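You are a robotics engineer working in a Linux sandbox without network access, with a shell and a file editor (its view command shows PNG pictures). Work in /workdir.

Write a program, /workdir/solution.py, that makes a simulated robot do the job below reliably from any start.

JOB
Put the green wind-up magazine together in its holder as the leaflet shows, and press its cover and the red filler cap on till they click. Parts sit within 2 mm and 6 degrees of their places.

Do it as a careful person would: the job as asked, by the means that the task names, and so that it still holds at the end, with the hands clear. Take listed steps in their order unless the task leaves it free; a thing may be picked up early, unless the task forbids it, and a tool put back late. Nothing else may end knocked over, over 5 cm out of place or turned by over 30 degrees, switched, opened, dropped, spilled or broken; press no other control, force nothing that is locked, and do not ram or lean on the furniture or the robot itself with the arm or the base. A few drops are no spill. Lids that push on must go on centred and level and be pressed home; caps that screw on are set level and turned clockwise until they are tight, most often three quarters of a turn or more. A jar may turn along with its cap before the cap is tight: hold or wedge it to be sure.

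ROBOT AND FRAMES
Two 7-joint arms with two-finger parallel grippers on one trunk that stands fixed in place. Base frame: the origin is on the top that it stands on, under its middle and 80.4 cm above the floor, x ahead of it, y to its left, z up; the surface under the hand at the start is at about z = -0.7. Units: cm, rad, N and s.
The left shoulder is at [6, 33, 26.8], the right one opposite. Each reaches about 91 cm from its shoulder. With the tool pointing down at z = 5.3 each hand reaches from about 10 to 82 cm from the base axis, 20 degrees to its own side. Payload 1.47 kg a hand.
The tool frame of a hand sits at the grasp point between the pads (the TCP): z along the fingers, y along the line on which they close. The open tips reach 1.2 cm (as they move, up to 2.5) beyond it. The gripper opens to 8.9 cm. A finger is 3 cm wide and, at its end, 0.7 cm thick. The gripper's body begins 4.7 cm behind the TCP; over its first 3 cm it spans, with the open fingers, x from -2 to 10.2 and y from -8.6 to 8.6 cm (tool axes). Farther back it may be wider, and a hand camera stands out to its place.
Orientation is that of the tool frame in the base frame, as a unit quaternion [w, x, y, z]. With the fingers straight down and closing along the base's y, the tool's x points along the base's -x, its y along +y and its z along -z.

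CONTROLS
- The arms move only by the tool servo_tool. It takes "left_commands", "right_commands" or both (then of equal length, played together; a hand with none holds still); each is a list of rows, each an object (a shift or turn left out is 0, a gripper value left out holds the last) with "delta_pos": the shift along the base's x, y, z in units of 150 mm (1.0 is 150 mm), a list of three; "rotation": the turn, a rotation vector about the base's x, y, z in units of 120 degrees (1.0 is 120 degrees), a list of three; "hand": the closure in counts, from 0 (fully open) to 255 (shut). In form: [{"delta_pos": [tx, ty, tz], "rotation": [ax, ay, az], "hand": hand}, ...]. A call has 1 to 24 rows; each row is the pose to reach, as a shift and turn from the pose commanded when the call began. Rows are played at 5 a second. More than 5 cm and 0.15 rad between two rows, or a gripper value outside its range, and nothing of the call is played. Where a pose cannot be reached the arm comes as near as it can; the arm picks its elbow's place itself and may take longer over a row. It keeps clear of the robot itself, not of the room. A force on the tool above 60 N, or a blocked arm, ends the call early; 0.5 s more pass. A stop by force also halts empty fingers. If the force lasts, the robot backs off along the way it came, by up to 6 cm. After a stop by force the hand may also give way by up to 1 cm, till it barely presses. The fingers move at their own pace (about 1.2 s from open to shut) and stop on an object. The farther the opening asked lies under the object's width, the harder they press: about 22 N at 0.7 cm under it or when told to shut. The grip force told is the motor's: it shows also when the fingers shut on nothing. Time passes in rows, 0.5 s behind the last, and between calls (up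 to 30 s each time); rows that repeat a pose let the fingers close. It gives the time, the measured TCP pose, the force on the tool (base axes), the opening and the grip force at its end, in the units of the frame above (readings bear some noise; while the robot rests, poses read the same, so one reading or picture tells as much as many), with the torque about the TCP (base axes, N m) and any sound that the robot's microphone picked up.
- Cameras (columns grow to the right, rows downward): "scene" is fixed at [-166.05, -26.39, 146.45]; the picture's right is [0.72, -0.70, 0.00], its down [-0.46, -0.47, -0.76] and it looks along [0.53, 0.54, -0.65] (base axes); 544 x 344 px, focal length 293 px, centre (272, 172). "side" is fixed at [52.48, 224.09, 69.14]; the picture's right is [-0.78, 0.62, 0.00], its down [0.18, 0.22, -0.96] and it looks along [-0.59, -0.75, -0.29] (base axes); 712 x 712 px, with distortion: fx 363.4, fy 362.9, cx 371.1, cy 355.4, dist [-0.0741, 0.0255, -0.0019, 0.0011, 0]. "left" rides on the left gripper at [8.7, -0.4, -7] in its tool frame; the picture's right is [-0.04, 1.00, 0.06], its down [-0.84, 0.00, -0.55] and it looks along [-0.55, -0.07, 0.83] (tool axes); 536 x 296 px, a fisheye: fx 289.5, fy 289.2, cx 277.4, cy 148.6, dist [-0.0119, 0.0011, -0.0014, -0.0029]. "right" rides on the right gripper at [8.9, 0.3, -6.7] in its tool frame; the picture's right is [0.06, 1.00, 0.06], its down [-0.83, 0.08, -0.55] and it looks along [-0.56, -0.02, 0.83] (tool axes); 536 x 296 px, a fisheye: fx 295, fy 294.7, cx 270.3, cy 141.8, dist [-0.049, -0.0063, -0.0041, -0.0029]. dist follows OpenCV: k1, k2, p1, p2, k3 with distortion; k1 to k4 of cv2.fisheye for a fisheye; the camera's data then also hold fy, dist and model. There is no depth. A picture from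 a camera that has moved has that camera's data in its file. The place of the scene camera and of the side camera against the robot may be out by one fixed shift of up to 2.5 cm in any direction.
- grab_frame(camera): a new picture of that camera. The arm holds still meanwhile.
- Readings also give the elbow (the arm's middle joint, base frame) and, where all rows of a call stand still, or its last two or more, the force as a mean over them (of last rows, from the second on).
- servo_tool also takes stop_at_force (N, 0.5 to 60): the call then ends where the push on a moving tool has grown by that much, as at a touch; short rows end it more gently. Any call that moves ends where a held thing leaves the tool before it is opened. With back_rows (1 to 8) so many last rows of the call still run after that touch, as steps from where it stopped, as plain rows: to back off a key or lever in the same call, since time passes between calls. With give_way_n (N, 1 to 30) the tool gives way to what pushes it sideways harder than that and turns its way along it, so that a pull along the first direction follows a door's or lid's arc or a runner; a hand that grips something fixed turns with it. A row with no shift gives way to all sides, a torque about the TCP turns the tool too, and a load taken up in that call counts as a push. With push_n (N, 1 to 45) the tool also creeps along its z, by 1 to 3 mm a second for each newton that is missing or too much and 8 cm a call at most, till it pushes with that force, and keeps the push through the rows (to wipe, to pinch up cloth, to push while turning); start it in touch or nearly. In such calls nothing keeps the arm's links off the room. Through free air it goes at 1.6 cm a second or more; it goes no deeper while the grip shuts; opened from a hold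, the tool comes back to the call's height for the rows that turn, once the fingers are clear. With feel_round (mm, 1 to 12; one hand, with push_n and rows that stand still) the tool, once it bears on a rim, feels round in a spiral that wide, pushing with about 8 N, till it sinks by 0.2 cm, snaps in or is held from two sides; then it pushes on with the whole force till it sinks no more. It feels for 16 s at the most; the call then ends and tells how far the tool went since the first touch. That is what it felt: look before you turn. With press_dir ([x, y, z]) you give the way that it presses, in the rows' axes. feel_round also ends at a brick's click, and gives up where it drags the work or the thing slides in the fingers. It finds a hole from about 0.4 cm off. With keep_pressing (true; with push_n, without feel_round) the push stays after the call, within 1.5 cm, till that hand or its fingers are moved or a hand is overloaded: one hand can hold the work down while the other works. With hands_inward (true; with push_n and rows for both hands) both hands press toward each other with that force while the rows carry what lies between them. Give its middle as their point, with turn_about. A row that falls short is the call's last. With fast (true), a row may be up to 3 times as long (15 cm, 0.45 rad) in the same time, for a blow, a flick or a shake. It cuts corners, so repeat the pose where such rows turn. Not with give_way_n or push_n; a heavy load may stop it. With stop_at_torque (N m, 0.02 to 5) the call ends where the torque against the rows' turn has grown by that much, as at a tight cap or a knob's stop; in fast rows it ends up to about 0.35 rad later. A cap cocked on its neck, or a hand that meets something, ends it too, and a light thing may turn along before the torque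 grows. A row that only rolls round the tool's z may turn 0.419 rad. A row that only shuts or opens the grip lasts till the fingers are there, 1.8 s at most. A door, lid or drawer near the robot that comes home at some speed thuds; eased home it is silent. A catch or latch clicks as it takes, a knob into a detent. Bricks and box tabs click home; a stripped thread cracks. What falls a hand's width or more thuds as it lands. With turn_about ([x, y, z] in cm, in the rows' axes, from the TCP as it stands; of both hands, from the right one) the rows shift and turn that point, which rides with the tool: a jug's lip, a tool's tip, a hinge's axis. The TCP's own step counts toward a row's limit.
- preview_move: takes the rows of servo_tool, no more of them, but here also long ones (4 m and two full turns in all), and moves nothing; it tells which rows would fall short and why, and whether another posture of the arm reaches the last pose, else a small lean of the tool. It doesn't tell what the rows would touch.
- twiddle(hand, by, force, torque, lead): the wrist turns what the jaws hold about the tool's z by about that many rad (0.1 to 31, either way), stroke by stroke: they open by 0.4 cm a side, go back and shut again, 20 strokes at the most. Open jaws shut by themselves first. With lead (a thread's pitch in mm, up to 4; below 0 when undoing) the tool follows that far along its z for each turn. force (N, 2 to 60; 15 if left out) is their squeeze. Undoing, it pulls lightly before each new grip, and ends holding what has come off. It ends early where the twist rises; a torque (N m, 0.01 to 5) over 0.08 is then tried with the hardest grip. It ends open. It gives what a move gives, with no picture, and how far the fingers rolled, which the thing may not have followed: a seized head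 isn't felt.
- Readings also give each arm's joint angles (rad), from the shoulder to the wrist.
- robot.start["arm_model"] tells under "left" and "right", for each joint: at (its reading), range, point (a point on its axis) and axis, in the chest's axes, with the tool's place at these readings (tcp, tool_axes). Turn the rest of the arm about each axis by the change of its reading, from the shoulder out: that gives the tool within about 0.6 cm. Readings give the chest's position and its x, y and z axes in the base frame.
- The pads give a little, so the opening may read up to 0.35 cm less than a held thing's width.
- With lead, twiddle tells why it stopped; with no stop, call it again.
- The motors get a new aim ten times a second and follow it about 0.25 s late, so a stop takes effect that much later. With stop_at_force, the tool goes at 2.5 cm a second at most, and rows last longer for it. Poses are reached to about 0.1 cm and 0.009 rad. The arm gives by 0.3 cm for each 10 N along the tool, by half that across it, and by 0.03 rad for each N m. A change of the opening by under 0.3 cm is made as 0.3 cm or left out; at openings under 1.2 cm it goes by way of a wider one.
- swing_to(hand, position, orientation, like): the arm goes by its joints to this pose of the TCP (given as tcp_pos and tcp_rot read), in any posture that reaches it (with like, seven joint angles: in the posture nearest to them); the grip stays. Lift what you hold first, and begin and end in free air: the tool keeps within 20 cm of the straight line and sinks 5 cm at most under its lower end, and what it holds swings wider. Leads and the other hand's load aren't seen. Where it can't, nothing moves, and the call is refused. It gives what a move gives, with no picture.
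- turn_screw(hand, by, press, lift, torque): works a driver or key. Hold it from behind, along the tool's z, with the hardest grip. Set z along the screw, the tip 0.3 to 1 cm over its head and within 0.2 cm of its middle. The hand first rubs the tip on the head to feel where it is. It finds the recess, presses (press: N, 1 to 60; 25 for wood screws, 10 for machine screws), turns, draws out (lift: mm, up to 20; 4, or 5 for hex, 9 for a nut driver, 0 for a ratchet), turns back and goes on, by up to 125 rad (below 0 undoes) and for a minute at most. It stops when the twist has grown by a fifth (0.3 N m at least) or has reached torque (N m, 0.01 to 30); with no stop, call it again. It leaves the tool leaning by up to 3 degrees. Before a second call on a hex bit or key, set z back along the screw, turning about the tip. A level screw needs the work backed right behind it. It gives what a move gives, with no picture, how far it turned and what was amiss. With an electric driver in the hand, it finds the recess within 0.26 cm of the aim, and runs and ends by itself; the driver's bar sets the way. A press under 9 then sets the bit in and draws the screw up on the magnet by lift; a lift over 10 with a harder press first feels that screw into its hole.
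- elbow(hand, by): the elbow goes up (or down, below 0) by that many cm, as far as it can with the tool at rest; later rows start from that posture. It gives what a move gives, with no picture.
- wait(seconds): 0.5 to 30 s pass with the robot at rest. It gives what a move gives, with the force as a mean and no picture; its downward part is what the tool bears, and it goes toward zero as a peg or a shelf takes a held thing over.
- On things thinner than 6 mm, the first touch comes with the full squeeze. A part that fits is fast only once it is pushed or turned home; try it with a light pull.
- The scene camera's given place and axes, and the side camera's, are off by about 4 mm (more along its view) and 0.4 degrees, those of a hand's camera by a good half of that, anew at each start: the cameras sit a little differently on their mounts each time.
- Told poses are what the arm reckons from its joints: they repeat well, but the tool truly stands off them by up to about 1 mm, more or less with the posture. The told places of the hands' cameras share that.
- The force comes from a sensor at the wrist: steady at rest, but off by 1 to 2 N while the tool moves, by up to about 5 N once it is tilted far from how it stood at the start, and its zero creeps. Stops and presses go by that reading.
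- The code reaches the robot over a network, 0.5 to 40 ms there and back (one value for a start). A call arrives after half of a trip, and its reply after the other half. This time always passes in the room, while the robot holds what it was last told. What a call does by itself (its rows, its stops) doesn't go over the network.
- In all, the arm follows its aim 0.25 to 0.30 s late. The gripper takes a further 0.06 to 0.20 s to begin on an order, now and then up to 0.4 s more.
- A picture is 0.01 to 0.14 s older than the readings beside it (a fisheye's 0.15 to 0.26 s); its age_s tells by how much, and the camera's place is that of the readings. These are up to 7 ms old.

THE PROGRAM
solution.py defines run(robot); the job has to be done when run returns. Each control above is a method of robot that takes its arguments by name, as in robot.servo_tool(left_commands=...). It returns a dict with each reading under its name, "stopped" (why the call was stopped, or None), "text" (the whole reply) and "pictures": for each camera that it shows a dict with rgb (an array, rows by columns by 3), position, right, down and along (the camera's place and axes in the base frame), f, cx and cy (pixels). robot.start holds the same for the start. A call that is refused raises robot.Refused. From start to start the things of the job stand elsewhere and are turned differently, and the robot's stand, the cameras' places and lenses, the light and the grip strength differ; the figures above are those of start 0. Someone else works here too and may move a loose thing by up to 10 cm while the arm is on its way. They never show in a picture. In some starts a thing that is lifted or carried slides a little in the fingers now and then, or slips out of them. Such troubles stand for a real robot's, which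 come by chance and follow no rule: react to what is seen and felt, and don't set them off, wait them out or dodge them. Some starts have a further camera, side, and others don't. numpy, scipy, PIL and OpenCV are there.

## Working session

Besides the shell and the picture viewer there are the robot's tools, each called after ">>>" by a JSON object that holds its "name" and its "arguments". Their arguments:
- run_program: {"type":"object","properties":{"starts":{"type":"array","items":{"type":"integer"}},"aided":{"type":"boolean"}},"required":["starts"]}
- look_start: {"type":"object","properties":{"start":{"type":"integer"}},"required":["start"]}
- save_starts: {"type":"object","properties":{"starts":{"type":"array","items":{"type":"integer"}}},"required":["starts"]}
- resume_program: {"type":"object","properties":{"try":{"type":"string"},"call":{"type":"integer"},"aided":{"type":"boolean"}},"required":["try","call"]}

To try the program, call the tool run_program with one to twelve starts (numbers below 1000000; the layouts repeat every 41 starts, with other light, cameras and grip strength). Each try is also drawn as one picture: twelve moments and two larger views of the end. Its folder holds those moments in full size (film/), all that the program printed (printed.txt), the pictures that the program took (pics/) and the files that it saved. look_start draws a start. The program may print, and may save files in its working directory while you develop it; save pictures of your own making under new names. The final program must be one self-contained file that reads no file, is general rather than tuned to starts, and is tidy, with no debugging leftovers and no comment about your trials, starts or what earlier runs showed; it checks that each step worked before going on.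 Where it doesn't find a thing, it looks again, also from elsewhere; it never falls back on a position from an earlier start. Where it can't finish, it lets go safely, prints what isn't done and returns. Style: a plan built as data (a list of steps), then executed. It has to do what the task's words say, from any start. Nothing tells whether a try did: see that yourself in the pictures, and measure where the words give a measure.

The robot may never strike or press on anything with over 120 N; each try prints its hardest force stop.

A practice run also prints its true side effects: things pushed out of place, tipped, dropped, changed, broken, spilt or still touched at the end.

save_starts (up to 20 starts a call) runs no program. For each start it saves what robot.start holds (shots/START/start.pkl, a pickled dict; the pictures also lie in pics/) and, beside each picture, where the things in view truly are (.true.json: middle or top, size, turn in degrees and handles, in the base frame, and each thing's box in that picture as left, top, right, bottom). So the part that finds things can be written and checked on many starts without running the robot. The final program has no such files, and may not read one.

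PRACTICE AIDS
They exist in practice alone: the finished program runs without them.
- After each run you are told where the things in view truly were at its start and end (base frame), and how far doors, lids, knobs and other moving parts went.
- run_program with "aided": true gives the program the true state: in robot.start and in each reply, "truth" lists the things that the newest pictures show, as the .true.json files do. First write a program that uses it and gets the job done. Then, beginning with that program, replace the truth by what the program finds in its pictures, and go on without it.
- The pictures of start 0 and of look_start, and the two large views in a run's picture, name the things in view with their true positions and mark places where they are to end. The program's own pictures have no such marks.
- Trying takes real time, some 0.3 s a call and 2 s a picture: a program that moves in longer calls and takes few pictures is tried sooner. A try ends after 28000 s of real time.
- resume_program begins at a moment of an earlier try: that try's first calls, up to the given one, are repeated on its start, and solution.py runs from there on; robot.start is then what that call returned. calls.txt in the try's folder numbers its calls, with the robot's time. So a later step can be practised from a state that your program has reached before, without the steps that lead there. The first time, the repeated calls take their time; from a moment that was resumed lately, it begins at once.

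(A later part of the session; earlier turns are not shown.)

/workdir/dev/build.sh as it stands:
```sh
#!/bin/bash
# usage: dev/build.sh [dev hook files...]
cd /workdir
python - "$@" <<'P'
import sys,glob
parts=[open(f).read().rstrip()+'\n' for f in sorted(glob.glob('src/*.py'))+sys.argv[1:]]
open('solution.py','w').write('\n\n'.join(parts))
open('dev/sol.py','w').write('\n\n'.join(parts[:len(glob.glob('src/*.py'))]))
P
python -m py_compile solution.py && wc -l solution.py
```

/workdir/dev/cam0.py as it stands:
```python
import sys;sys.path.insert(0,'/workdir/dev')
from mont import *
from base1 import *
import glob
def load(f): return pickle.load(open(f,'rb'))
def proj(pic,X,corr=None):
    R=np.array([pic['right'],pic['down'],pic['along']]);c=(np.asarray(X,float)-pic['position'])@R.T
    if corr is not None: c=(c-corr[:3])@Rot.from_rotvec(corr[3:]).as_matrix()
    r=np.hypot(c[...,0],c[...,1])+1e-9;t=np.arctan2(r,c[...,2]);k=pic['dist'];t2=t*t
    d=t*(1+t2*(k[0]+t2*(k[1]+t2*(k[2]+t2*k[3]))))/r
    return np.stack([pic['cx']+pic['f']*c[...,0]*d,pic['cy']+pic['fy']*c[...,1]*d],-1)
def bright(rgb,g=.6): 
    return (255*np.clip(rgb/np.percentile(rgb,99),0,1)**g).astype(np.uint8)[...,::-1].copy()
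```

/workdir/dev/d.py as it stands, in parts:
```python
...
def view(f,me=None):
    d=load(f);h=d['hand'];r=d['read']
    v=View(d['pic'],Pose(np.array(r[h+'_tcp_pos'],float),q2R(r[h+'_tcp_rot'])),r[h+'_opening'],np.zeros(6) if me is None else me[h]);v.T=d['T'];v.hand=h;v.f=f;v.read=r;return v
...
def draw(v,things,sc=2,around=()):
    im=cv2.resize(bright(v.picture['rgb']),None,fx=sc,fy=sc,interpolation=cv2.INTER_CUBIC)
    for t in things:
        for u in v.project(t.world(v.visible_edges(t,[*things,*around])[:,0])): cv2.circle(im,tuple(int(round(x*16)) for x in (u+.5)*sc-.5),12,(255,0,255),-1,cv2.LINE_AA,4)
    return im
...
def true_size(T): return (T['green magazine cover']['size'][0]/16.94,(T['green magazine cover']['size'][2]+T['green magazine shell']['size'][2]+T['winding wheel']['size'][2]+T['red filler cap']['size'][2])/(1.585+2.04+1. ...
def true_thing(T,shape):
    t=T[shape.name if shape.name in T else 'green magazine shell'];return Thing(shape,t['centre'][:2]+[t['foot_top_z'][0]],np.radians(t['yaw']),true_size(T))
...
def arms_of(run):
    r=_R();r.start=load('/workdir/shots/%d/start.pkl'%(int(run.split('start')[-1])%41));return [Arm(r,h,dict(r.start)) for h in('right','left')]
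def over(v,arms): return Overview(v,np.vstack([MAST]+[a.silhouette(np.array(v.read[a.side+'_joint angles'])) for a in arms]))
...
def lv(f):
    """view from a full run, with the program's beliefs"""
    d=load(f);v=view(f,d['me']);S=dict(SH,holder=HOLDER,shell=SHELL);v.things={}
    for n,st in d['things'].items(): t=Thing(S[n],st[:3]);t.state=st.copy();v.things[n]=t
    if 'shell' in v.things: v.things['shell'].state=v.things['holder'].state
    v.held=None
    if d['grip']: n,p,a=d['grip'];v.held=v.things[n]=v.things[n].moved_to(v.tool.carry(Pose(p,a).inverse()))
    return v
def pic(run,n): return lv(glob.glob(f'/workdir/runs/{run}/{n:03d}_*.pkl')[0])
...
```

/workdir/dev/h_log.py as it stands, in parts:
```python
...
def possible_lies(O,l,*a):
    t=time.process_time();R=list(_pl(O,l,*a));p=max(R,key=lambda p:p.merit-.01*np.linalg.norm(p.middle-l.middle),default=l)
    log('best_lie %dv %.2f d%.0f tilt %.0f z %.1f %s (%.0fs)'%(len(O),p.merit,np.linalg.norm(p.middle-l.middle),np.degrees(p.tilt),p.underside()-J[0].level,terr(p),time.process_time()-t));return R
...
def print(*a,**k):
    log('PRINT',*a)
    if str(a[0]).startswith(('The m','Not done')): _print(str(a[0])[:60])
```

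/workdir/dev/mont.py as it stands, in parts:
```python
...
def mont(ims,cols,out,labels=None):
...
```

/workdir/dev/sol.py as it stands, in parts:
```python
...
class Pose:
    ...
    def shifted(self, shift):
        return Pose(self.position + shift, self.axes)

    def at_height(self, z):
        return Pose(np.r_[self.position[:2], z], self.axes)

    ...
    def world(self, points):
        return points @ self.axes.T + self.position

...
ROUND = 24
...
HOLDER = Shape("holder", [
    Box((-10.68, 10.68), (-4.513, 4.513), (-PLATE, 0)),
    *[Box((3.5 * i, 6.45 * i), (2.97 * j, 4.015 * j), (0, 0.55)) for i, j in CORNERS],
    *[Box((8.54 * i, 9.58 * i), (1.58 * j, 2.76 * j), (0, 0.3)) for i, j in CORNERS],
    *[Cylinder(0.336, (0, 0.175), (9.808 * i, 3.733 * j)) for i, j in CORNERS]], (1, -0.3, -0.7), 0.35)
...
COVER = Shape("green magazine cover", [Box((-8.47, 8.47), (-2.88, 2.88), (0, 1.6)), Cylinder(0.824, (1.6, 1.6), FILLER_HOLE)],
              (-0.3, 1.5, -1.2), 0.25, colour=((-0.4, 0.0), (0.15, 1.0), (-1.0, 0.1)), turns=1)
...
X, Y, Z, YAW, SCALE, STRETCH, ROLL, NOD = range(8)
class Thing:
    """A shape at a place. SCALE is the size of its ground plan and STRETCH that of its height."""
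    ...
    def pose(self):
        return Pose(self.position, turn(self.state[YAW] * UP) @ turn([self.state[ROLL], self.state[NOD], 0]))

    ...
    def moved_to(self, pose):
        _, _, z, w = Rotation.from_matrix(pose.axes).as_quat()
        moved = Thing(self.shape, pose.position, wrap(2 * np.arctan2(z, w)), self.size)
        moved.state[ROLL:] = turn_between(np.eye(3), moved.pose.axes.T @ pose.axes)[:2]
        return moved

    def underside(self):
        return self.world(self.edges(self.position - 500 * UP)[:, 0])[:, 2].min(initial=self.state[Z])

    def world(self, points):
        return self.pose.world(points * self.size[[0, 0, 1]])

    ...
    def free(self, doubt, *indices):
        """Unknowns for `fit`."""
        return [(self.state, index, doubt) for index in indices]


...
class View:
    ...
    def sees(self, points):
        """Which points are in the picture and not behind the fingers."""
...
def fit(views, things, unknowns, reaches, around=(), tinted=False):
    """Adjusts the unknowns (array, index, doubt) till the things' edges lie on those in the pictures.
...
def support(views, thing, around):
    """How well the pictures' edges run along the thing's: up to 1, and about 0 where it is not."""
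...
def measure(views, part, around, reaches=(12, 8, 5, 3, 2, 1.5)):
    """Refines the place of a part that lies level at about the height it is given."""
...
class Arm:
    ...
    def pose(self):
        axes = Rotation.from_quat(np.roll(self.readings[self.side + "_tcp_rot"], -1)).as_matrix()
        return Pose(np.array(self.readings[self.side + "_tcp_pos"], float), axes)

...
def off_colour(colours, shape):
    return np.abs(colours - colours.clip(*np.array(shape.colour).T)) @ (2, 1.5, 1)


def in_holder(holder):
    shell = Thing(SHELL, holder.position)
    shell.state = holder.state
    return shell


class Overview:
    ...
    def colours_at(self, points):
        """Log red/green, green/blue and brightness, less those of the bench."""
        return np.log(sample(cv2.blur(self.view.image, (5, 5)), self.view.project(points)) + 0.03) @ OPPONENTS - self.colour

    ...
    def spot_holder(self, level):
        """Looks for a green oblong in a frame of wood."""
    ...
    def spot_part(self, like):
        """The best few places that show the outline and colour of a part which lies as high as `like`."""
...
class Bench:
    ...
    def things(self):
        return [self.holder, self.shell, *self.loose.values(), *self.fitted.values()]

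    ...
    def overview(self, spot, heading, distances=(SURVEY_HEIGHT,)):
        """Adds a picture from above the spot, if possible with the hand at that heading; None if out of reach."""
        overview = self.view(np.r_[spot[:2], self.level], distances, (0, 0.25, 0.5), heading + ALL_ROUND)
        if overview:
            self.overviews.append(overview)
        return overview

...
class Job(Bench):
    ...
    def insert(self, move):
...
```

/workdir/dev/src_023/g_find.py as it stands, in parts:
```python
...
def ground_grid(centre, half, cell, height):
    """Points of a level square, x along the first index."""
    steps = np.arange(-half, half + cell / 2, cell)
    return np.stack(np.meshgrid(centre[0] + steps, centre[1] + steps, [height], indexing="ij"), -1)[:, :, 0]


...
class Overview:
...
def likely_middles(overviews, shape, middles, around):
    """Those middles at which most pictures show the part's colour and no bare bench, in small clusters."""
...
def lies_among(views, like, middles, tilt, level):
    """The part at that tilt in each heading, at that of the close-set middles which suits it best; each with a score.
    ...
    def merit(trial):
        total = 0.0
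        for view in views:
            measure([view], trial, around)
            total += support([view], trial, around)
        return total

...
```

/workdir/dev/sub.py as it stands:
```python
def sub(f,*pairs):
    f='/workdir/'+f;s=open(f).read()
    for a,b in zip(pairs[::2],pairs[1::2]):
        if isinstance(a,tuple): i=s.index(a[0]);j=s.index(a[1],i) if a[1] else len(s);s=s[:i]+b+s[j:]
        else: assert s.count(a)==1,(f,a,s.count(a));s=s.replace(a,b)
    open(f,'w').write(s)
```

View /workdir/dev/c.png

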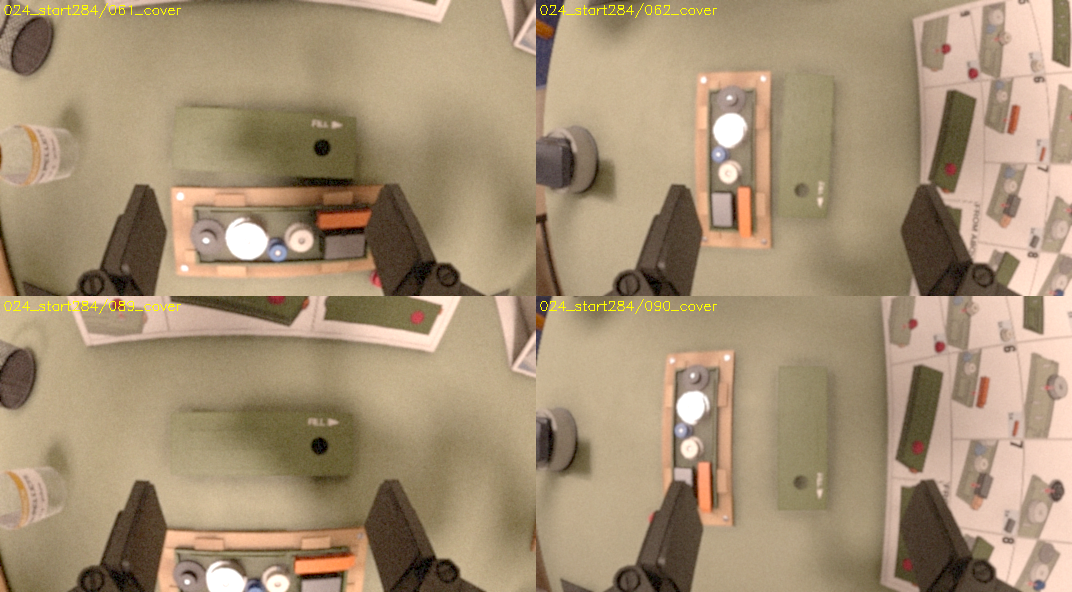

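```bash
cd /workdir/dev && cat > t49.py <<'E'
from d import *
run='024_start284';A=arms_of(run)
for n in(61,62,72,73,80,81,89,90):
    v=pic(run,n);o=over(v,A);T=true_thing(v.T,COVER);c=np.median(o.colours_at(T.world(np.array([[x,y,1.6] for x in(-6,-3,0,3) for y in(-1.5,0,1.5)]))),axis=0)
    others=[t for k,t in v.things.items() if k!=COVER.name];t=T.moved_to(T.pose);measure([v],t,others,(3,2,1.5))
    S=[(round(m,2),round(s,2),round(np.linalg.norm(p.position-T.position),1)) for m,s,p in o.spot_part(T)]
    print(n,'bench',o.colour,'cover',c,'off %.2f'%off_colour(c,COVER),'sup %.2f'%support([v],t,others),np.array(S[:3]).tolist())
R=[]
for r in sorted(glob.glob('/workdir/runs/02[04]_*')+glob.glob('/workdir/runs/018_*')):
    r=r.split('/')[-1];F=sorted(glob.glob(f'/workdir/runs/{r}/*_cover.pkl'))
    if not F: continue
    v=lv(F[0]);o=over(v,arms_of(r));T=true_thing(v.T,COVER);c=np.median(o.colours_at(T.world(np.array([[x,y,1.6] for x in(-6,-3,0,3) for y in(-1.5,0,1.5)]))),axis=0);R.append([int(r.split('start')[1]),*o.colour[:2],*c])
R=np.array(R);print(R[np.argsort(R[:,4])][:7]);print(R[np.argsort(-R[:,3])][:3])
E
OMP_NUM_THREADS=1 python t49.py | sed -E 's/([0-9]\.[0-9]{2})[0-9]+/\1/g'
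```

```text
61 bench [0.18 0.38 0.11] cover [-0.03  0.2  -0.5 ] off 0.00 sup 0.34 [[0.36, 0.0, 0.6]]
62 bench [ 0.18  0.36 -0.05] cover [-0.04  0.08 -0.05] off 0.11 sup 0.32 [[0.23, -0.12, 0.5]]
72 bench [0.18 0.38 0.1 ] cover [-0.03  0.22 -0.56] off 0.00 sup 0.32 [[0.34, 0.0, 0.7]]
73 bench [ 0.18  0.37 -0.05] cover [-0.04  0.06 -0.05] off 0.13 sup 0.41 [[0.27, -0.14, 0.4]]
80 bench [0.18 0.39 0.04] cover [-0.03  0.21 -0.42] off 0.00 sup 0.33 [[0.33, -0.02, 18.7], [0.26, 0.0, 0.6], [0.2, -0.13, 14.6]]
81 bench [ 0.18  0.37 -0.09] cover [-0.04  0.09 -0.16] off 0.08 sup 0.34 [[0.2, -0.08, 0.4], [0.17, -0.2, 8.6], [0.16, -0.23, 14.3]]
89 bench [0.18 0.4  0.04] cover [-0.02  0.16 -0.38] off 0.00 sup 0.23 [[0.35, 0.0, 19.1], [0.22, 0.0, 0.9], [0.2, -0.09, 14.8]]
90 bench [ 0.18  0.36 -0.09] cover [-0.04  0.09 -0.15] off 0.09 sup 0.37 [[0.23, -0.09, 0.2], [0.19, -0.19, 7.8], [0.17, -0.24, 14.4]]
[[141.     0.12   0.3   -0.02   0.18  -0.36]
 [284.     0.18   0.38  -0.03   0.2   -0.5 ]
 [271.     0.06   0.34  -0.04   0.23  -0.39]
 [264.     0.15   0.15  -0.04   0.24  -0.39]
 [ 48.     0.08   0.19  -0.05   0.25  -0.47]
 [ 70.     0.09   0.2   -0.09   0.27  -0.41]
 [ 73.     0.09   0.16  -0.     0.27  -0.4 ]]
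[[ 73.     0.09   0.16  -0.     0.27  -0.4 ]
 [141.     0.12   0.3   -0.02   0.18  -0.36]
 [ 52.     0.12   0.18  -0.02   0.39  -1.05]]
```

```bash
cd /workdir && grep -E "best_lie" runs/024_start284/log.txt; sed -n 143,216p src/g_find.py
```

```text
best_lie 5v 0.22 d5 tilt 0 z 0.0 true 2.89,4.39,-0.09 yaw -3 (10s)
best_lie 5v 0.19 d1 tilt 0 z -0.0 true 0.41,0.91,-0.07 yaw -177 (11s)
best_lie 5v 0.28 d2 tilt 0 z -0.0 true -0.07,1.81,-0.06 yaw 179 (11s)
best_lie 5v 0.57 d1 tilt 0 z -0.0 true 0.04,-0.06,-0.04 yaw -1 (9s)
def likely_middles(overviews, shape, middles, around):
    """Those middles at which most pictures show the part's colour and no bare bench, in small clusters."""
    votes = np.zeros(len(middles))
    for overview in overviews:
        view = overview.view
        wrong = (off_colour(overview.colours_at(middles), shape) > 0.45) | (sample(overview.bare, view.project(middles)) > 0)
        hidden = np.any([other.hides(middles, view.eye, 0.3) for other in around], axis=0)
        votes += np.where(wrong, -1.5, 1) * (view.sees(middles) & ~hidden)
    middles = middles[votes > 0]
    tiles = middles[:, :2] // 5
    return [middles[(tiles == tile).all(1)] for tile in np.unique(tiles, axis=0)]


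def lies_among(views, like, middles, tilt, level):
    """The part at that tilt in each heading, at that of the close-set middles which suits it best; each with a score.

    With a `level`, it rests at that height.
    """
    shape, centre = like.shape, middles.mean(0)
    shifts = [view.project(middles) - view.project(centre) for view in views]
    count = 1 if shape.turns == ROUND and not tilt % np.pi else int(10 + 7 * max(solid.high[0] for solid in shape.solids))
    for heading in 2 * np.pi * np.arange(count) / count:
        part = like.moved_to(Pose(centre, turn(heading * UP) @ turn([tilt, 0, 0])))
        part.state[:3] += centre - part.middle
        if level is not None:
            part.state[Z] += level - part.underside()
        scores = 0
        for view, shift in zip(views, shifts):
            edges = part.edges(view.eye, 2 * shape.spacing)
            pixels, across = view.trace(part, edges[~part.hides(part.world(edges[:, 0]), view.eye)])
            scores += np.tensordot(sample(view.crisp_field, pixels + shift[:, None]), across) / len(pixels)
        part.state[:3] += middles[scores.argmax()] - centre
        yield scores.max(), part


def fitted_lies(overviews, like, middles, tilts, around, level=None):
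    """For each tilt, the part in its likeliest few poses near these middles, fitted to the pictures."""
    views, shape = [overview.view for overview in overviews], like.shape
    clusters = likely_middles(overviews, shape, middles, around)
    for tilt in tilts:
        guesses = [guess for cluster in clusters for guess in lies_among(views, like, cluster, tilt, level)]
        for _, part in sorted(guesses, key=lambda guess: -guess[0])[:5]:
            unknowns = part.free(0.3, X, Y) + part.free(0.2, YAW) * (shape.turns < ROUND or bool(tilt % np.pi))
            unknowns += part.free(0.3, Z) + part.free(0.2, ROLL, NOD) if level is None else part.free(0.04, Z)
            part.merit = fit(views, [part], unknowns, (6, 4, 3, 2, 1.5), around)
            part.merit -= 0.4 * np.median([off_colour(overview.colours_at(part.middle), shape) for overview in overviews])
            yield part


def possible_lies(overviews, like, holder, around):
    """The ways in which the part may lie near where `like` is, on the bench or on the holder; each with its merit."""
    shape, level = like.shape, holder.world(-PLATE * UP)[2]
    flat = ground_grid(like.position, 13, 0.25, level + 0.9).reshape(-1, 3)
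    yield from fitted_lies(overviews, like, flat, shape.tilts, around, level)
    raised = np.vstack([ground_grid(like.position, 11, 0.35, level + z).reshape(-1, 3) for z in np.arange(1.1, 5, 0.35)])
    raised = raised[np.all(abs(holder.local(raised)[:, :2]) < HOLDER.solids[0].high[:2] + 1.5, axis=1)]
    tilts = np.pi / 6 * (np.arange(-1, 2) if shape is COVER else np.arange(12 if shape.turns == 1 else 7))
    for part in fitted_lies(overviews, like, raised, tilts, around):
        part.merit -= 0.05 + max(0, level - 0.15 - part.underside())
        yield part


def right_way_round(views, part, around):
    """The part as it is or turned end for end, whichever the pictures bear out better."""
    def merit(trial):
        total = 0.0
        for view in views:
            measure([view], trial, around)
            total += support([view], trial, around)
        return total

    return max((part.moved_to(part.pose.turned(angle)) for angle in (0, np.pi)), key=merit)
```

```bash
cd /workdir && cat > /tmp/e4.py <<'E'
import sys;sys.path.insert(0,'dev')
from sub import sub
sub('src/g_find.py',
('def fitted_lies','def possible_lies'),
'''def fitted_lie(overviews, part, around, on_bench):
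    """The part, fitted to the pictures and given its merit."""
    unknowns = part.free(0.3, X, Y) + part.free(0.2, YAW) * (part.shape.turns < ROUND or 0.1 < part.tilt < 3)
    unknowns += part.free(0.04, Z) if on_bench else part.free(0.3, Z) + part.free(0.2, ROLL, NOD)
    part.merit = fit([overview.view for overview in overviews], [part], unknowns, (6, 4, 3, 2, 1.5), around)
    part.merit -= 0.4 * np.median([off_colour(overview.colours_at(part.middle), part.shape) for overview in overviews])
    return part


def fitted_lies(overviews, like, middles, tilts, around, level=None):
    """For each tilt, the part in its likeliest few poses near these middles."""
    views, clusters = [overview.view for overview in overviews], likely_middles(overviews, like.shape, middles, around)
    for tilt in tilts:
        guesses = [guess for cluster in clusters for guess in lies_among(views, like, cluster, tilt, level)]
        for _, part in sorted(guesses, key=lambda guess: -guess[0])[:5]:
            yield fitted_lie(overviews, part, around, level is not None)


''',
'''    flat = ground_grid(like.position, 13''','''    if like.merit:
        yield fitted_lie(overviews, like.moved_to(like.pose), around, like.underside() < level + 0.3)
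    flat = ground_grid(like.position, 13''')
E
python /tmp/e4.py && dev/build.sh dev/h_log.py; cd dev; cat > t50.py <<'E'
from d import *
run='024_start284';A=arms_of(run)
for N in((61,62,63,64,65),(80,81,82,83,84),(89,90,91,92,93)):
    V=[pic(run,n) for n in N];O=[over(v,A) for v in V];like=V[0].things[COVER.name];others=[t for k,t in V[0].things.items() if k!=COVER.name];T=true_thing(V[0].T,COVER)
    p=fitted_lie(O,like.moved_to(like.pose),others,True);print(like.position-T.position,p.position-T.position,p.merit,[round(fitted_lie(O,like.moved_to(like.pose.shifted(np.array(s))),others,True).merit,2) for s in((0,3,0),(0,8,0),(3,0,0),(2,2,0))])
E
OMP_NUM_THREADS=1 python t50.py
```

```text
1986 solution.py
[-0.31 -0.16  0.4 ] [-0.08 -0.01  0.22] 0.34395388126373294 [np.float64(0.17), np.float64(0.11), np.float64(0.13), np.float64(0.04)]
[-0.03 -0.04  0.08] [-0.05  0.06  0.03] 0.4789048433303833 [np.float64(0.26), np.float64(0.05), np.float64(0.12), np.float64(0.1)]
[ 0.18 -0.42  0.07] [-0.02 -0.32  0.07] 0.3998359143733978 [np.float64(0.15), np.float64(0.05), np.float64(0.11), np.float64(0.09)]
```

```bash
cd /workdir && cat > /tmp/e5.py <<'E'
import sys;sys.path.insert(0,'dev')
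from sub import sub
sub('src/g_find.py',
('    if like.merit:\n','    flat = ground_grid'),
'''    if like.merit and not like.tilt:
        unmoved = like.moved_to(like.pose.at_height(level))
        measure([overview.view for overview in overviews], unmoved, around)
        yield fitted_lie(overviews, unmoved, around, True)
''')
sub('dev/t50.py','p=fitted_lie(O,like.moved_to(like.pose),others,True)','like.merit=.3;like.state[6:]=0;p=next(possible_lies(O,like,V[0].things["holder"],others))')
E
python /tmp/e5.py && dev/build.sh dev/h_log.py; cd dev; OMP_NUM_THREADS=1 python t50.py | cut -c1-70; python - <<'E'
from d import *
t=Thing(COVER,np.array([1,2,3.]),1.3);print(t.moved_to(t.pose).tilt, pic('024_start284',80).things[COVER.name].tilt)
E
```

```text
1988 solution.py
[-0.31 -0.16  0.4 ] [-0.06 -0.01  0.14] 0.38689809799194336 [np.float6
[-0.03 -0.04  0.08] [-0.05  0.06  0.01] 0.4896784722805023 [np.float64
[ 0.18 -0.42  0.07] [-0.04  0.06  0.03] 0.49468132853507996 [np.float6
0.0 0.002816379993459961
```

```bash
cd /workdir && sed -i 's/if like.merit and not like.tilt:/if like.merit and like.tilt < 0.1:/' src/g_find.py && dev/build.sh dev/h_log.py
```

```text
1988 solution.py
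```

>>> {"name": "run_program", "arguments": {"starts": [288,289,290,291,292,293,294,295,296,297,298,300], "aided": true}}

```text
start 288: the program ran to its end; ended at 783 s after 486 calls; force stops 0; side effects: none; picture: runs/025_start288/film.png
truly, at the start (base frame, cm): winding wheel middle [40.5, 28.9, 0.5], turned -22.0 degrees; spring drum middle [19.0, 33.0, 0.5], turned -9.0 degrees; idler gear middle [27.9, -3.9, 0.5], turned 95.0 degrees; feed gear middle [21.4, 27.3, 0.5], turned 16.0 degrees; orange feed tube middle [14.5, 13.5, 0.5], turned 98.0 degrees; ballast weight middle [8.5, 12.4, 0.5], turned -83.0 degrees; green magazine cover middle [41.6, 10.3, 0.4], turned -63.0 degrees; red filler cap middle [15.3, -17.4, 0.4], turned 80.0 degrees; magazine leaflet middle [60.8, 20.3, 12.7], turned -88.0 degrees; green magazine shell middle [26.5, 11.8, 1.5], turned -88.0 degrees; pen pot middle [31.7, -26.1, 4.8], turned -22.0 degrees; wooden roof middle [12.1, 54.1, 1.8], turned -1.0 degrees; target rail middle [19.7, 69.4, 0.4], turned 10.0 degrees
truly, at the end (base frame, cm): orange feed tube middle [28.4, 6.0, 1.7], turned -88.0 degrees; ballast weight middle [25.7, 6.4, 1.7], turned -88.0 degrees; green magazine cover middle [26.4, 11.8, 2.3], turned -88.0 degrees; red filler cap middle [26.4, 6.7, 3.5], turned 172.0 degrees
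The magazine is assembled.

start 289: the program ran to its end; ended at 738 s after 448 calls; force stops 0; side effects: none; picture: runs/025_start289/film.png
truly, at the start (base frame, cm): winding wheel middle [42.9, 14.5, 0.7], turned -38.0 degrees; spring drum middle [18.8, 36.5, 0.7], turned -145.0 degrees; idler gear middle [47.5, 11.1, 0.7], turned -176.0 degrees; feed gear middle [36.6, 37.3, 0.7], turned -159.0 degrees; orange feed tube middle [21.0, -3.6, 0.7], turned 145.0 degrees; ballast weight middle [15.5, 12.7, 0.7], turned -11.0 degrees; green magazine cover middle [35.7, -5.5, 0.6], turned 179.0 degrees; red filler cap middle [17.0, 19.5, 0.6], turned -131.0 degrees; magazine leaflet middle [62.6, 9.9, 13.3], turned -94.0 degrees; brass thumb nut middle [26.9, -27.1, 4.9], turned -95.0 degrees; loader leaflet middle [61.0, -36.4, 13.3], turned -95.0 degrees; black crank middle [26.7, -34.6, 5.5], turned -95.0 degrees; grey loader cover middle [26.8, -33.5, 3.7], turned -95.0 degrees; blue loader body middle [26.7, -34.1, 3.3], turned -95.0 degrees; green magazine shell middle [31.1, 18.3, 1.7], turned -95.0 degrees; brass thumb nut middle [25.8, -39.9, 4.9], turned -95.0 degrees
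truly, at the end (base frame, cm): winding wheel middle [31.7, 25.2, 1.9], turned -26.0 degrees; spring drum middle [31.4, 21.6, 1.9], turned 105.0 degrees; idler gear middle [30.1, 19.1, 1.9], turned -43.0 degrees; feed gear middle [31.0, 16.9, 1.9], turned 166.0 degrees; orange feed tube middle [32.3, 12.3, 1.9], turned -94.0 degrees; ballast weight middle [29.8, 13.0, 1.9], turned -95.0 degrees; green magazine cover middle [31.1, 18.2, 2.5], turned -95.0 degrees; red filler cap middle [30.5, 13.2, 3.7], turned 60.0 degrees
The magazine is assembled.

start 290: the program ran to its end; ended at 1359 s after 804 calls; force stops 0; side effects: none; picture: runs/025_start290/film.png
truly, at the start (base frame, cm): winding wheel middle [20.5, 6.0, 0.9], turned -92.0 degrees; spring drum middle [46.7, 2.1, 0.9], turned 48.0 degrees; idler gear middle [38.2, 22.9, 0.9], turned -133.0 degrees; feed gear middle [45.1, 32.1, 0.9], turned 102.0 degrees; orange feed tube middle [11.8, -6.4, 0.9], turned 101.0 degrees; ballast weight middle [45.9, -4.9, 0.9], turned 13.0 degrees; green magazine cover middle [38.3, 11.1, 0.7], turned 95.0 degrees; red filler cap middle [29.9, 28.0, 0.7], turned -109.0 degrees; magazine leaflet middle [62.0, 17.3, 13.9], turned -83.0 degrees; pen pot middle [35.2, -20.5, 5.0], turned -74.0 degrees; yellow pellet bottle middle [52.9, 53.1, 7.0], turned 120.0 degrees; green magazine shell middle [27.7, 12.1, 1.9], turned -84.0 degrees; brass thumb nut middle [32.1, -34.5, 5.3], turned -84.0 degrees
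truly, at the end (base frame, cm): winding wheel middle [26.9, 19.5, 2.1], turned -86.0 degrees; spring drum middle [27.3, 15.7, 2.1], turned -51.0 degrees; feed gear middle [27.9, 10.7, 2.1], turned 117.0 degrees; orange feed tube middle [30.1, 6.2, 2.1], turned -84.0 degrees; ballast weight middle [27.4, 6.4, 2.1], turned 96.0 degrees; green magazine cover middle [27.7, 12.1, 2.7], turned -84.0 degrees; red filler cap middle [28.1, 6.8, 4.0], turned -118.0 degrees
The magazine is assembled.

start 291: the program ran to its end; ended at 752 s after 474 calls; force stops 0; side effects: none; picture: runs/025_start291/film.png
truly, at the start (base frame, cm): winding wheel middle [47.1, -10.5, 0.1], turned 171.0 degrees; spring drum middle [43.3, 4.2, 0.1], turned -96.0 degrees; idler gear middle [17.3, -11.4, 0.1], turned 158.0 degrees; feed gear middle [50.0, -4.5, 0.1], turned -116.0 degrees; orange feed tube middle [27.5, 17.0, 0.1], turned 46.0 degrees; ballast weight middle [10.8, 0.1, 0.1], turned -154.0 degrees; green magazine cover middle [37.7, -0.4, -0.1], turned -24.0 degrees; red filler cap middle [39.5, 8.2, -0.1], turned -154.0 degrees; magazine leaflet middle [54.8, 16.1, 12.7], turned -47.0 degrees; yellow pellet bottle middle [22.9, -28.0, 6.3], turned 46.0 degrees; brass thumb nut middle [58.0, -40.8, 4.2], turned -48.0 degrees; green magazine shell middle [27.7, -7.0, 1.0], turned -48.0 degrees; black crank middle [63.5, -46.2, 4.8], turned -48.0 degrees; grey loader cover middle [62.7, -45.3, 3.0], turned -48.0 degrees; blue loader body middle [63.1, -45.8, 2.6], turned -48.0 degrees; brass thumb nut middle [66.8, -50.4, 4.2], turned -48.0 degrees
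truly, at the end (base frame, cm): winding wheel middle [22.8, -1.7, 1.2], turned -164.0 degrees; spring drum middle [25.3, -4.4, 1.2], turned -68.0 degrees; idler gear middle [26.2, -7.2, 1.2], turned 128.0 degrees; feed gear middle [28.5, -8.0, 1.2], turned -135.0 degrees; orange feed tube middle [32.9, -10.2, 1.2], turned -47.0 degrees; ballast weight middle [30.6, -11.6, 1.2], turned 132.0 degrees; green magazine cover middle [27.6, -7.0, 1.8], turned -48.0 degrees; red filler cap middle [31.0, -11.0, 3.0], turned 68.0 degrees
The magazine is assembled.

start 292: the program ran to its end; ended at 681 s after 434 calls; force stops 0; side effects: none; picture: runs/025_start292/film.png
truly, at the start (base frame, cm): winding wheel middle [15.7, 14.2, 0.2], turned -59.0 degrees; spring drum middle [30.7, 36.4, 0.2], turned 67.0 degrees; idler gear middle [41.1, 17.6, 0.2], turned -144.0 degrees; feed gear middle [18.4, 1.7, 0.2], turned 179.0 degrees; orange feed tube middle [17.3, 7.9, 0.2], turned -34.0 degrees; ballast weight middle [43.7, 0.8, 0.2], turned -150.0 degrees; green magazine cover middle [37.3, -14.2, 0.1], turned 90.0 degrees; red filler cap middle [40.4, 25.1, 0.0], turned -22.0 degrees; pen pot middle [44.2, 37.1, 4.5], turned 38.0 degrees; magazine leaflet middle [65.0, 14.8, 13.4], turned -91.0 degrees; green magazine shell middle [28.1, 9.3, 1.2], turned -94.0 degrees; wooden roof middle [19.7, 52.0, 1.5], turned 5.0 degrees; yellow pellet bottle middle [40.4, -42.4, 6.6], turned -122.0 degrees
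truly, at the end (base frame, cm): winding wheel middle [28.5, 16.6, 1.4], turned -79.0 degrees; spring drum middle [28.3, 12.9, 1.4], turned 124.0 degrees; idler gear middle [26.9, 10.1, 1.4], turned -131.0 degrees; feed gear middle [28.0, 7.9, 1.4], turned 175.0 degrees; orange feed tube middle [29.5, 3.1, 1.4], turned -93.0 degrees; ballast weight middle [26.9, 3.6, 1.4], turned -94.0 degrees; green magazine cover middle [28.1, 9.3, 2.0], turned -94.0 degrees; red filler cap middle [27.5, 3.9, 3.3], turned -56.0 degrees
The magazine is assembled.

start 293: the program ran to its end; ended at 1299 s after 785 calls; force stops 0; side effects: none; picture: runs/025_start293/film.png
truly, at the start (base frame, cm): winding wheel middle [19.4, 3.3, 0.2], turned 172.0 degrees; spring drum middle [15.9, 18.6, 0.2], turned -19.0 degrees; idler gear middle [36.7, 25.1, 0.2], turned -136.0 degrees; feed gear middle [13.7, -0.1, 0.2], turned -107.0 degrees; orange feed tube middle [33.1, 34.6, 0.2], turned 28.0 degrees; ballast weight middle [47.5, -11.2, 0.2], turned -139.0 degrees; green magazine cover middle [45.0, 4.6, 0.1], turned 166.0 degrees; red filler cap middle [14.6, 28.6, 0.1], turned 61.0 degrees; yellow pellet bottle middle [63.2, 43.0, 6.3], turned 37.0 degrees; magazine leaflet middle [65.4, 4.7, 12.7], turned -93.0 degrees; wooden roof middle [23.6, 51.8, 1.3], turned -9.0 degrees; green magazine shell middle [30.2, 7.4, 1.3], turned -93.0 degrees; pen pot middle [30.8, -24.7, 4.3], turned 40.0 degrees; target rail middle [23.8, 67.7, 0.0], turned -7.0 degrees
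truly, at the end (base frame, cm): winding wheel middle [30.7, 15.2, 1.5], turned 167.0 degrees; spring drum middle [30.5, 11.3, 1.5], turned -171.0 degrees; idler gear middle [29.0, 8.4, 1.5], turned -138.0 degrees; feed gear middle [30.1, 6.0, 1.5], turned -125.0 degrees; orange feed tube middle [31.7, 1.0, 1.5], turned -93.0 degrees; ballast weight middle [29.0, 1.6, 1.5], turned -93.0 degrees; green magazine cover middle [30.2, 7.5, 2.2], turned -93.0 degrees; red filler cap middle [29.7, 1.9, 3.5], turned -152.0 degrees
The magazine is assembled.

start 294: the program ran to its end; ended at 679 s after 432 calls; force stops 0; side effects: none; picture: runs/025_start294/film.png
truly, at the start (base frame, cm): winding wheel middle [42.3, 45.3, 0.6], turned -80.0 degrees; spring drum middle [7.5, 59.8, 0.6], turned -143.0 degrees; idler gear middle [16.4, 34.5, 0.6], turned -109.0 degrees; feed gear middle [37.2, 53.7, 0.6], turned 70.0 degrees; orange feed tube middle [30.1, 23.8, 0.6], turned 62.0 degrees; ballast weight middle [16.8, 13.3, 0.6], turned 65.0 degrees; green magazine cover middle [27.1, 70.1, 0.5], turned -19.0 degrees; red filler cap middle [21.3, 24.0, 0.5], turned 15.0 degrees; yellow pellet bottle middle [39.9, 14.5, 6.8], turned 25.0 degrees; loader leaflet middle [64.2, -10.6, 14.4], turned -88.0 degrees; brass thumb nut middle [28.0, -4.8, 5.2], turned -88.0 degrees; black crank middle [28.8, -13.2, 5.9], turned -88.0 degrees; wooden roof middle [6.9, 86.4, 1.7], turned 7.0 degrees; grey loader cover middle [28.7, -12.0, 3.9], turned -88.0 degrees; blue loader body middle [28.8, -12.6, 3.4], turned -88.0 degrees; brass thumb nut middle [28.6, -19.1, 5.2], turned -88.0 degrees
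truly, at the end (base frame, cm): winding wheel middle [26.2, 50.3, 1.9], turned -64.0 degrees; spring drum middle [26.4, 46.3, 1.9], turned 163.0 degrees; feed gear middle [26.6, 41.1, 1.9], turned 84.0 degrees; orange feed tube middle [28.7, 36.2, 1.9], turned -88.0 degrees; ballast weight middle [25.9, 36.6, 1.9], turned 92.0 degrees; green magazine cover middle [26.6, 42.5, 2.5], turned -88.0 degrees; red filler cap middle [26.6, 36.9, 3.8], turned 74.0 degrees
The magazine is assembled.

start 295: the program ran to its end; ended at 679 s after 427 calls; force stops 0; side effects: none; picture: runs/025_start295/film.png
truly, at the start (base frame, cm): winding wheel middle [30.7, 18.9, 0.6], turned -60.0 degrees; spring drum middle [41.9, 22.3, 0.6], turned -23.0 degrees; idler gear middle [36.7, 18.2, 0.6], turned 100.0 degrees; feed gear middle [33.9, -18.4, 0.6], turned 173.0 degrees; orange feed tube middle [50.7, -1.0, 0.6], turned 110.0 degrees; ballast weight middle [10.5, 7.3, 0.6], turned 131.0 degrees; green magazine cover middle [41.1, 4.1, 0.4], turned -98.0 degrees; red filler cap middle [17.6, 10.9, 0.4], turned -74.0 degrees; yellow pellet bottle middle [49.1, -23.5, 6.7], turned -11.0 degrees; green magazine shell middle [30.2, 6.3, 1.5], turned -91.0 degrees; magazine leaflet middle [65.2, 10.2, 13.5], turned -92.0 degrees; brass thumb nut middle [29.0, -40.9, 4.7], turned -91.0 degrees
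truly, at the end (base frame, cm): winding wheel middle [30.4, 13.3, 1.7], turned -61.0 degrees; spring drum middle [30.3, 9.7, 1.7], turned -24.0 degrees; orange feed tube middle [31.8, 0.5, 1.7], turned -91.0 degrees; ballast weight middle [29.3, 0.9, 1.7], turned 89.0 degrees; green magazine cover middle [30.2, 6.3, 2.3], turned -91.0 degrees; red filler cap middle [30.0, 1.2, 3.5], turned -60.0 degrees
The magazine is assembled.

start 296: the program ran to its end; ended at 655 s after 403 calls; force stops 0; side effects: none; picture: runs/025_start296/film.png
truly, at the start (base frame, cm): winding wheel middle [6.8, 13.9, 0.4], turned 25.0 degrees; spring drum middle [21.7, 2.4, 0.4], turned 139.0 degrees; idler gear middle [41.6, 15.5, 0.4], turned -53.0 degrees; feed gear middle [13.9, 9.4, 0.4], turned 83.0 degrees; orange feed tube middle [43.3, 25.2, 0.4], turned 97.0 degrees; ballast weight middle [25.3, -14.0, 0.4], turned -67.0 degrees; green magazine cover middle [27.2, 22.2, 0.2], turned -168.0 degrees; red filler cap middle [12.8, -1.0, 0.2], turned -170.0 degrees; yellow pellet bottle middle [39.8, -14.0, 6.7], turned 40.0 degrees; green magazine shell middle [29.9, 2.4, 1.5], turned -97.0 degrees; magazine leaflet middle [63.2, -4.2, 13.8], turned -99.0 degrees; wooden roof middle [24.9, 54.2, 1.5], turned 1.0 degrees; target rail middle [30.8, 68.6, 0.2], turned 6.0 degrees; pen pot middle [60.1, 36.5, 4.6], turned -63.0 degrees; black clamp nut middle [11.3, 66.2, 0.5], turned -72.0 degrees
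truly, at the end (base frame, cm): winding wheel middle [30.7, 9.5, 1.7], turned 95.0 degrees; spring drum middle [30.3, 5.8, 1.7], turned 128.0 degrees; idler gear middle [28.8, 3.3, 1.7], turned -45.0 degrees; feed gear middle [29.7, 1.0, 1.7], turned 64.0 degrees; orange feed tube middle [30.9, -3.7, 1.7], turned -97.0 degrees; ballast weight middle [28.3, -3.0, 1.7], turned 83.0 degrees; green magazine cover middle [29.9, 2.4, 2.3], turned -97.0 degrees; red filler cap middle [29.0, -2.8, 3.7], turned 152.0 degrees
The magazine is assembled.

start 297: the program ran to its end; ended at 89 s after 57 calls; force stops 0; side effects: none; picture: runs/025_start297/film.png
truly, at the start (base frame, cm): winding wheel middle [9.5, 7.2, 0.5], turned 154.0 degrees; idler gear middle [5.0, 5.6, 0.5], turned 21.0 degrees; feed gear middle [18.2, 3.4, 0.5], turned 97.0 degrees; orange feed tube middle [7.0, 19.5, 0.5], turned 134.0 degrees; ballast weight middle [11.3, -12.4, 0.5], turned 72.0 degrees; green magazine cover middle [38.9, -8.7, 0.3], turned 29.0 degrees; magazine leaflet middle [22.8, -13.3, 7.5], turned -16.0 degrees; yellow pellet bottle middle [56.9, -26.6, 6.1], turned -129.0 degrees; green magazine shell middle [18.6, -6.9, 1.4], turned -42.0 degrees; brass thumb nut middle [50.0, -36.2, 4.6], turned -43.0 degrees; black crank middle [55.9, -41.1, 5.2], turned -43.0 degrees; grey loader cover middle [55.0, -40.3, 3.4], turned -43.0 degrees
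truly, at the end (base frame, cm): winding wheel middle [9.5, 7.2, 0.5], turned 154.0 degrees; idler gear middle [5.0, 5.6, 0.5], turned 21.0 degrees; feed gear middle [18.2, 3.4, 0.5], turned 97.0 degrees; orange feed tube middle [7.0, 19.5, 0.5], turned 134.0 degrees; ballast weight middle [11.3, -12.4, 0.5], turned 72.0 degrees; green magazine cover middle [38.9, -8.7, 0.3], turned 29.0 degrees
Not done: find the holder; park the arms; survey the bench;

start 298: the program ran to its end; ended at 864 s after 514 calls; force stops 0; side effects: none; picture: runs/025_start298/film.png
truly, at the start (base frame, cm): winding wheel middle [34.0, 9.0, 0.4], turned -54.0 degrees; spring drum middle [47.7, 40.5, 0.4], turned -32.0 degrees; idler gear middle [18.5, 24.7, 0.4], turned 152.0 degrees; feed gear middle [16.9, 31.8, 0.4], turned -173.0 degrees; orange feed tube middle [40.6, 59.1, 0.4], turned 24.0 degrees; ballast weight middle [22.8, 44.1, 0.4], turned -96.0 degrees; green magazine cover middle [40.0, 35.4, 0.3], turned -94.0 degrees; red filler cap middle [30.5, 21.3, 0.3], turned 134.0 degrees; green magazine shell middle [31.5, 33.9, 1.3], turned -95.0 degrees; magazine leaflet middle [62.2, 31.5, 11.0], turned -96.0 degrees; brass thumb nut middle [27.2, -11.9, 4.5], turned -95.0 degrees; loader leaflet middle [60.0, -20.8, 11.0], turned -95.0 degrees; black crank middle [27.0, -19.0, 5.1], turned -95.0 degrees; grey loader cover middle [27.1, -17.9, 3.3], turned -95.0 degrees; yellow pellet bottle middle [57.5, 67.3, 5.9], turned -102.0 degrees; blue loader body middle [27.0, -18.4, 2.9], turned -95.0 degrees
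truly, at the end (base frame, cm): winding wheel middle [32.1, 40.5, 1.5], turned 1.0 degrees; spring drum middle [31.8, 37.1, 1.5], turned 113.0 degrees; feed gear middle [31.4, 32.7, 1.5], turned 2.0 degrees; orange feed tube middle [32.6, 28.4, 1.5], turned -95.0 degrees; ballast weight middle [30.3, 29.0, 1.5], turned 85.0 degrees; green magazine cover middle [31.5, 33.9, 2.1], turned -95.0 degrees; red filler cap middle [30.9, 29.2, 3.3], turned 144.0 degrees
The magazine is assembled.

start 300: the program ran to its end; ended at 585 s after 377 calls; force stops 0; side effects: none; picture: runs/025_start300/film.png
truly, at the start (base frame, cm): winding wheel middle [47.0, -10.2, 0.9], turned 97.0 degrees; spring drum middle [39.2, 13.9, 0.9], turned -72.0 degrees; idler gear middle [44.1, 15.8, 0.9], turned -98.0 degrees; feed gear middle [33.5, 35.2, 0.9], turned -174.0 degrees; orange feed tube middle [9.7, -8.6, 0.9], turned 87.0 degrees; ballast weight middle [41.8, -0.2, 0.9], turned 161.0 degrees; green magazine cover middle [40.5, 28.3, 0.7], turned 90.0 degrees; red filler cap middle [19.0, -2.4, 0.7], turned -5.0 degrees; pen pot middle [42.9, 51.5, 5.0], turned -101.0 degrees; magazine leaflet middle [62.0, 14.2, 14.0], turned -88.0 degrees; green magazine shell middle [28.8, 10.9, 1.8], turned -88.0 degrees; wooden roof middle [14.8, 47.9, 2.1], turned 5.0 degrees; brass thumb nut middle [29.7, -36.1, 4.9], turned -88.0 degrees; loader leaflet middle [65.0, -41.4, 14.0], turned -88.0 degrees
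truly, at the end (base frame, cm): spring drum middle [28.7, 14.3, 2.0], turned -86.0 degrees; orange feed tube middle [30.6, 5.3, 2.0], turned -88.0 degrees; ballast weight middle [28.1, 5.7, 2.0], turned 92.0 degrees; green magazine cover middle [28.8, 11.0, 2.6], turned -88.0 degrees; red filler cap middle [28.7, 6.0, 3.7], turned 11.0 degrees
The magazine is assembled.
```

```bash
cd /workdir; python dev/rep.py 025 | cut -c1-400; df -h . | tail -1
```

```text
288(L1) calls 484 t 783.3 cpu 43 MB 251 relays 2 ref 2 | on+0.38 The magazine is assembled.
289(L2) calls 448 t 737.5 cpu 52 MB 257 relays 1 ref 0 | The magazine is assembled.
290(L3) calls 804 t 1359.4 cpu 134 MB 252 relays 6 ref 0 | drum is not where it was seen. SLIPx4 feed is not in fingers. ballast is not in fingers.x3 slide0.70 ballast does not sit in its place.x2 fingers could not close on ballast . clicks 0.19,0.17,0.08 yaw 0 The magazine is assembled.
291(L4) calls 474 t 752.0 cpu 42 MB 246 relays 1 ref 0 | wheel 0.17,-0.01,-0.04 feed is not where it was seen. The magazine is assembled.
292(L5) calls 434 t 681.1 cpu 32 MB 252 relays 1 ref 0 | The magazine is assembled.
293(L6) calls 783 t 1298.9 cpu 106 MB 255 relays 6 ref 2 | fingers could not close on ballast .x6 The magazine is assembled.
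294(L7) calls 432 t 679.1 cpu 66 MB 257 relays 2 ref 0 | idler is not where it was seen. The magazine is assembled.
295(L8) calls 427 t 679.5 cpu 28 MB 251 relays 1 ref 0 | The magazine is assembled.
296(L9) calls 403 t 654.9 cpu 28 MB 242 relays 1 ref 0 | feed+1.82 The magazine is assembled.
297(L10) calls 57 t 88.7 cpu 10 MB 193 relays 0 ref 0 | holder with green shell was not found.x2 Not done: find holder; park arms; survey b
298(L11) calls 513 t 864.4 cpu 58 MB 256 relays 4 ref 1 | slide0.20 The magazine is assembled.
300(L13) calls 374 t 585.0 cpu 24 MB 252 relays 0 ref 3 | The magazine is assembled.
/dev/vda        252G  9.9G   72G  13% /
```

```bash
cd /workdir; ls runs/025_start297/*.pkl | wc -l; cd dev; cat > t51.py <<'E'
from d import *
run='025_start297';A=arms_of(run);ims=[];L=[]
for f in sorted(glob.glob(f'/workdir/runs/{run}/*.pkl')):
    v=view(f);o=over(v,A);h=o.spot_holder(-.5);T=true_thing(v.T,HOLDER)
    print(f[-13:-10],v.hand,v.eye,'sees',v.sees(T.world(np.array([[-8,0,1],[0,0,1],[8,0,1.]]))).astype(int),h and (h.position-T.position,round(support([v],h,[in_holder(h)]),2)),'true sup %.2f'%support([v],T,[in_holder(T)]))
    ims.append(draw(v,[h] if h else [],1));L.append(f[-13:-10])
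mont(ims[:6],3,'/workdir/dev/c.png',L[:6])
E
OMP_NUM_THREADS=1 python t51.py
```

```text
12Traceback (most recent call last):
  File "/workdir/dev/t51.py", line 4, in <module>
    v=view(f);o=over(v,A);h=o.spot_holder(-.5);T=true_thing(v.T,HOLDER)
                                                 ~~~~~~~~~~^^^^^^^^^^^^
  File "/workdir/dev/d.py", line 19, in true_thing
    t=T[shape.name if shape.name in T else 'green magazine shell'];return Thing(shape,t['centre'][:2]+[t['foot_top_z'][0]],np.radians(t['yaw']),true_size(T))
                                                                                                                                                ~~~~~~~~~^^^
  File "/workdir/dev/d.py", line 17, in true_size
    def true_size(T): return (T['green magazine cover']['size'][0]/16.94,(T['green magazine cover']['size'][2]+T['green magazine shell']['size'][2]+T['winding wheel']['size'][2]+T['red filler cap']['size'][2])/(1.585+2.04+1.875+1.56))
                                                                                                                                                                                  ~^^^^^^^^^^^^^^^^^^
KeyError: 'red filler cap'
```

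View /workdir/dev/c.png

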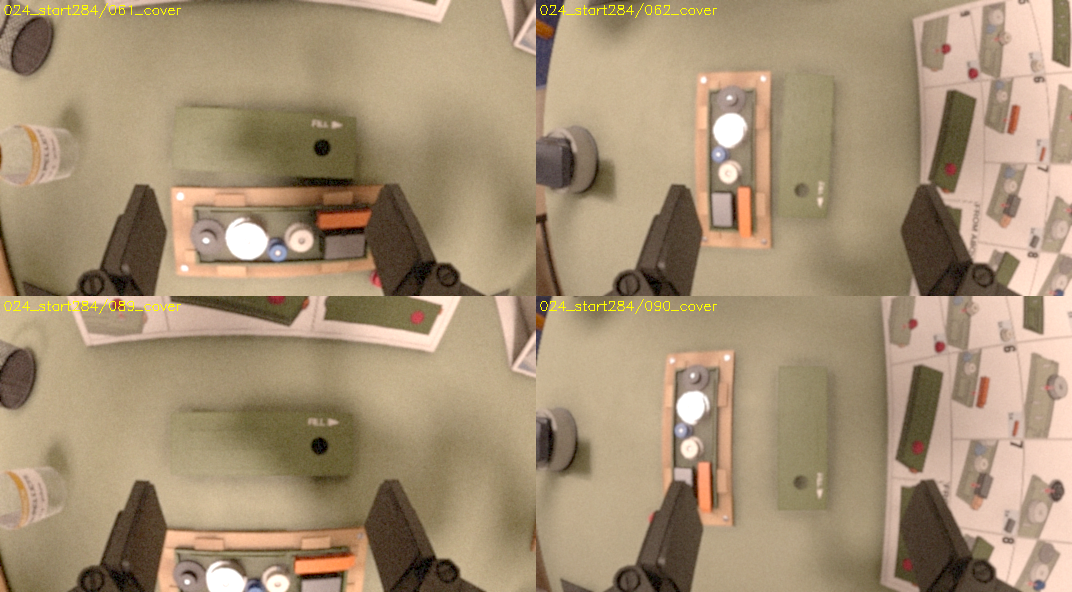

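```bash
cd /workdir/dev; python - <<'E'
s=open('d.py').read()
s=s.replace("def true_size(T): return","def true_size(T):\n    if not all(k in T for k in('green magazine cover','winding wheel','red filler cap')): return (T['green magazine shell']['size'][0]/16.94,T['green magazine shell']['size'][2]/2.04)\n    return");open('d.py','w').write(s)
E
sed -i 's/ims\[:6\],3/ims[:4],2/; s/L\[:6\]/L[:4]/' t51.py; OMP_NUM_THREADS=1 python t51.py
```

```text
001 right [23.16  4.21 45.46] sees [1 1 1] None true sup 0.07
002 left [21.45 28.18 45.39] sees [0 0 0] None true sup 0.00
003 right [ 25.95 -12.08  45.43] sees [1 1 1] None true sup -0.05
004 right [34.42 15.12 45.42] sees [0 0 0] None true sup 0.01
005 right [16.84  7.73 45.43] sees [1 1 1] None true sup 0.05
006 right [23.18 21.77 45.46] sees [0 0 1] None true sup 0.08
007 right [25.25  7.51 45.43] sees [1 1 1] (array([-29.71, -22.89,  -0.1 ]), 0.11) true sup 0.04
008 right [22.1  30.08 45.4 ] sees [0 0 0] None true sup 0.00
009 right [ 25.84 -11.29  45.47] sees [1 1 1] None true sup -0.04
010 right [34.27 14.96 45.44] sees [0 0 0] None true sup 0.02
011 right [27.48  7.14 44.02] sees [1 1 1] None true sup 0.04
012 right [22.96 21.69 45.44] sees [1 0 0] None true sup 0.18
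```

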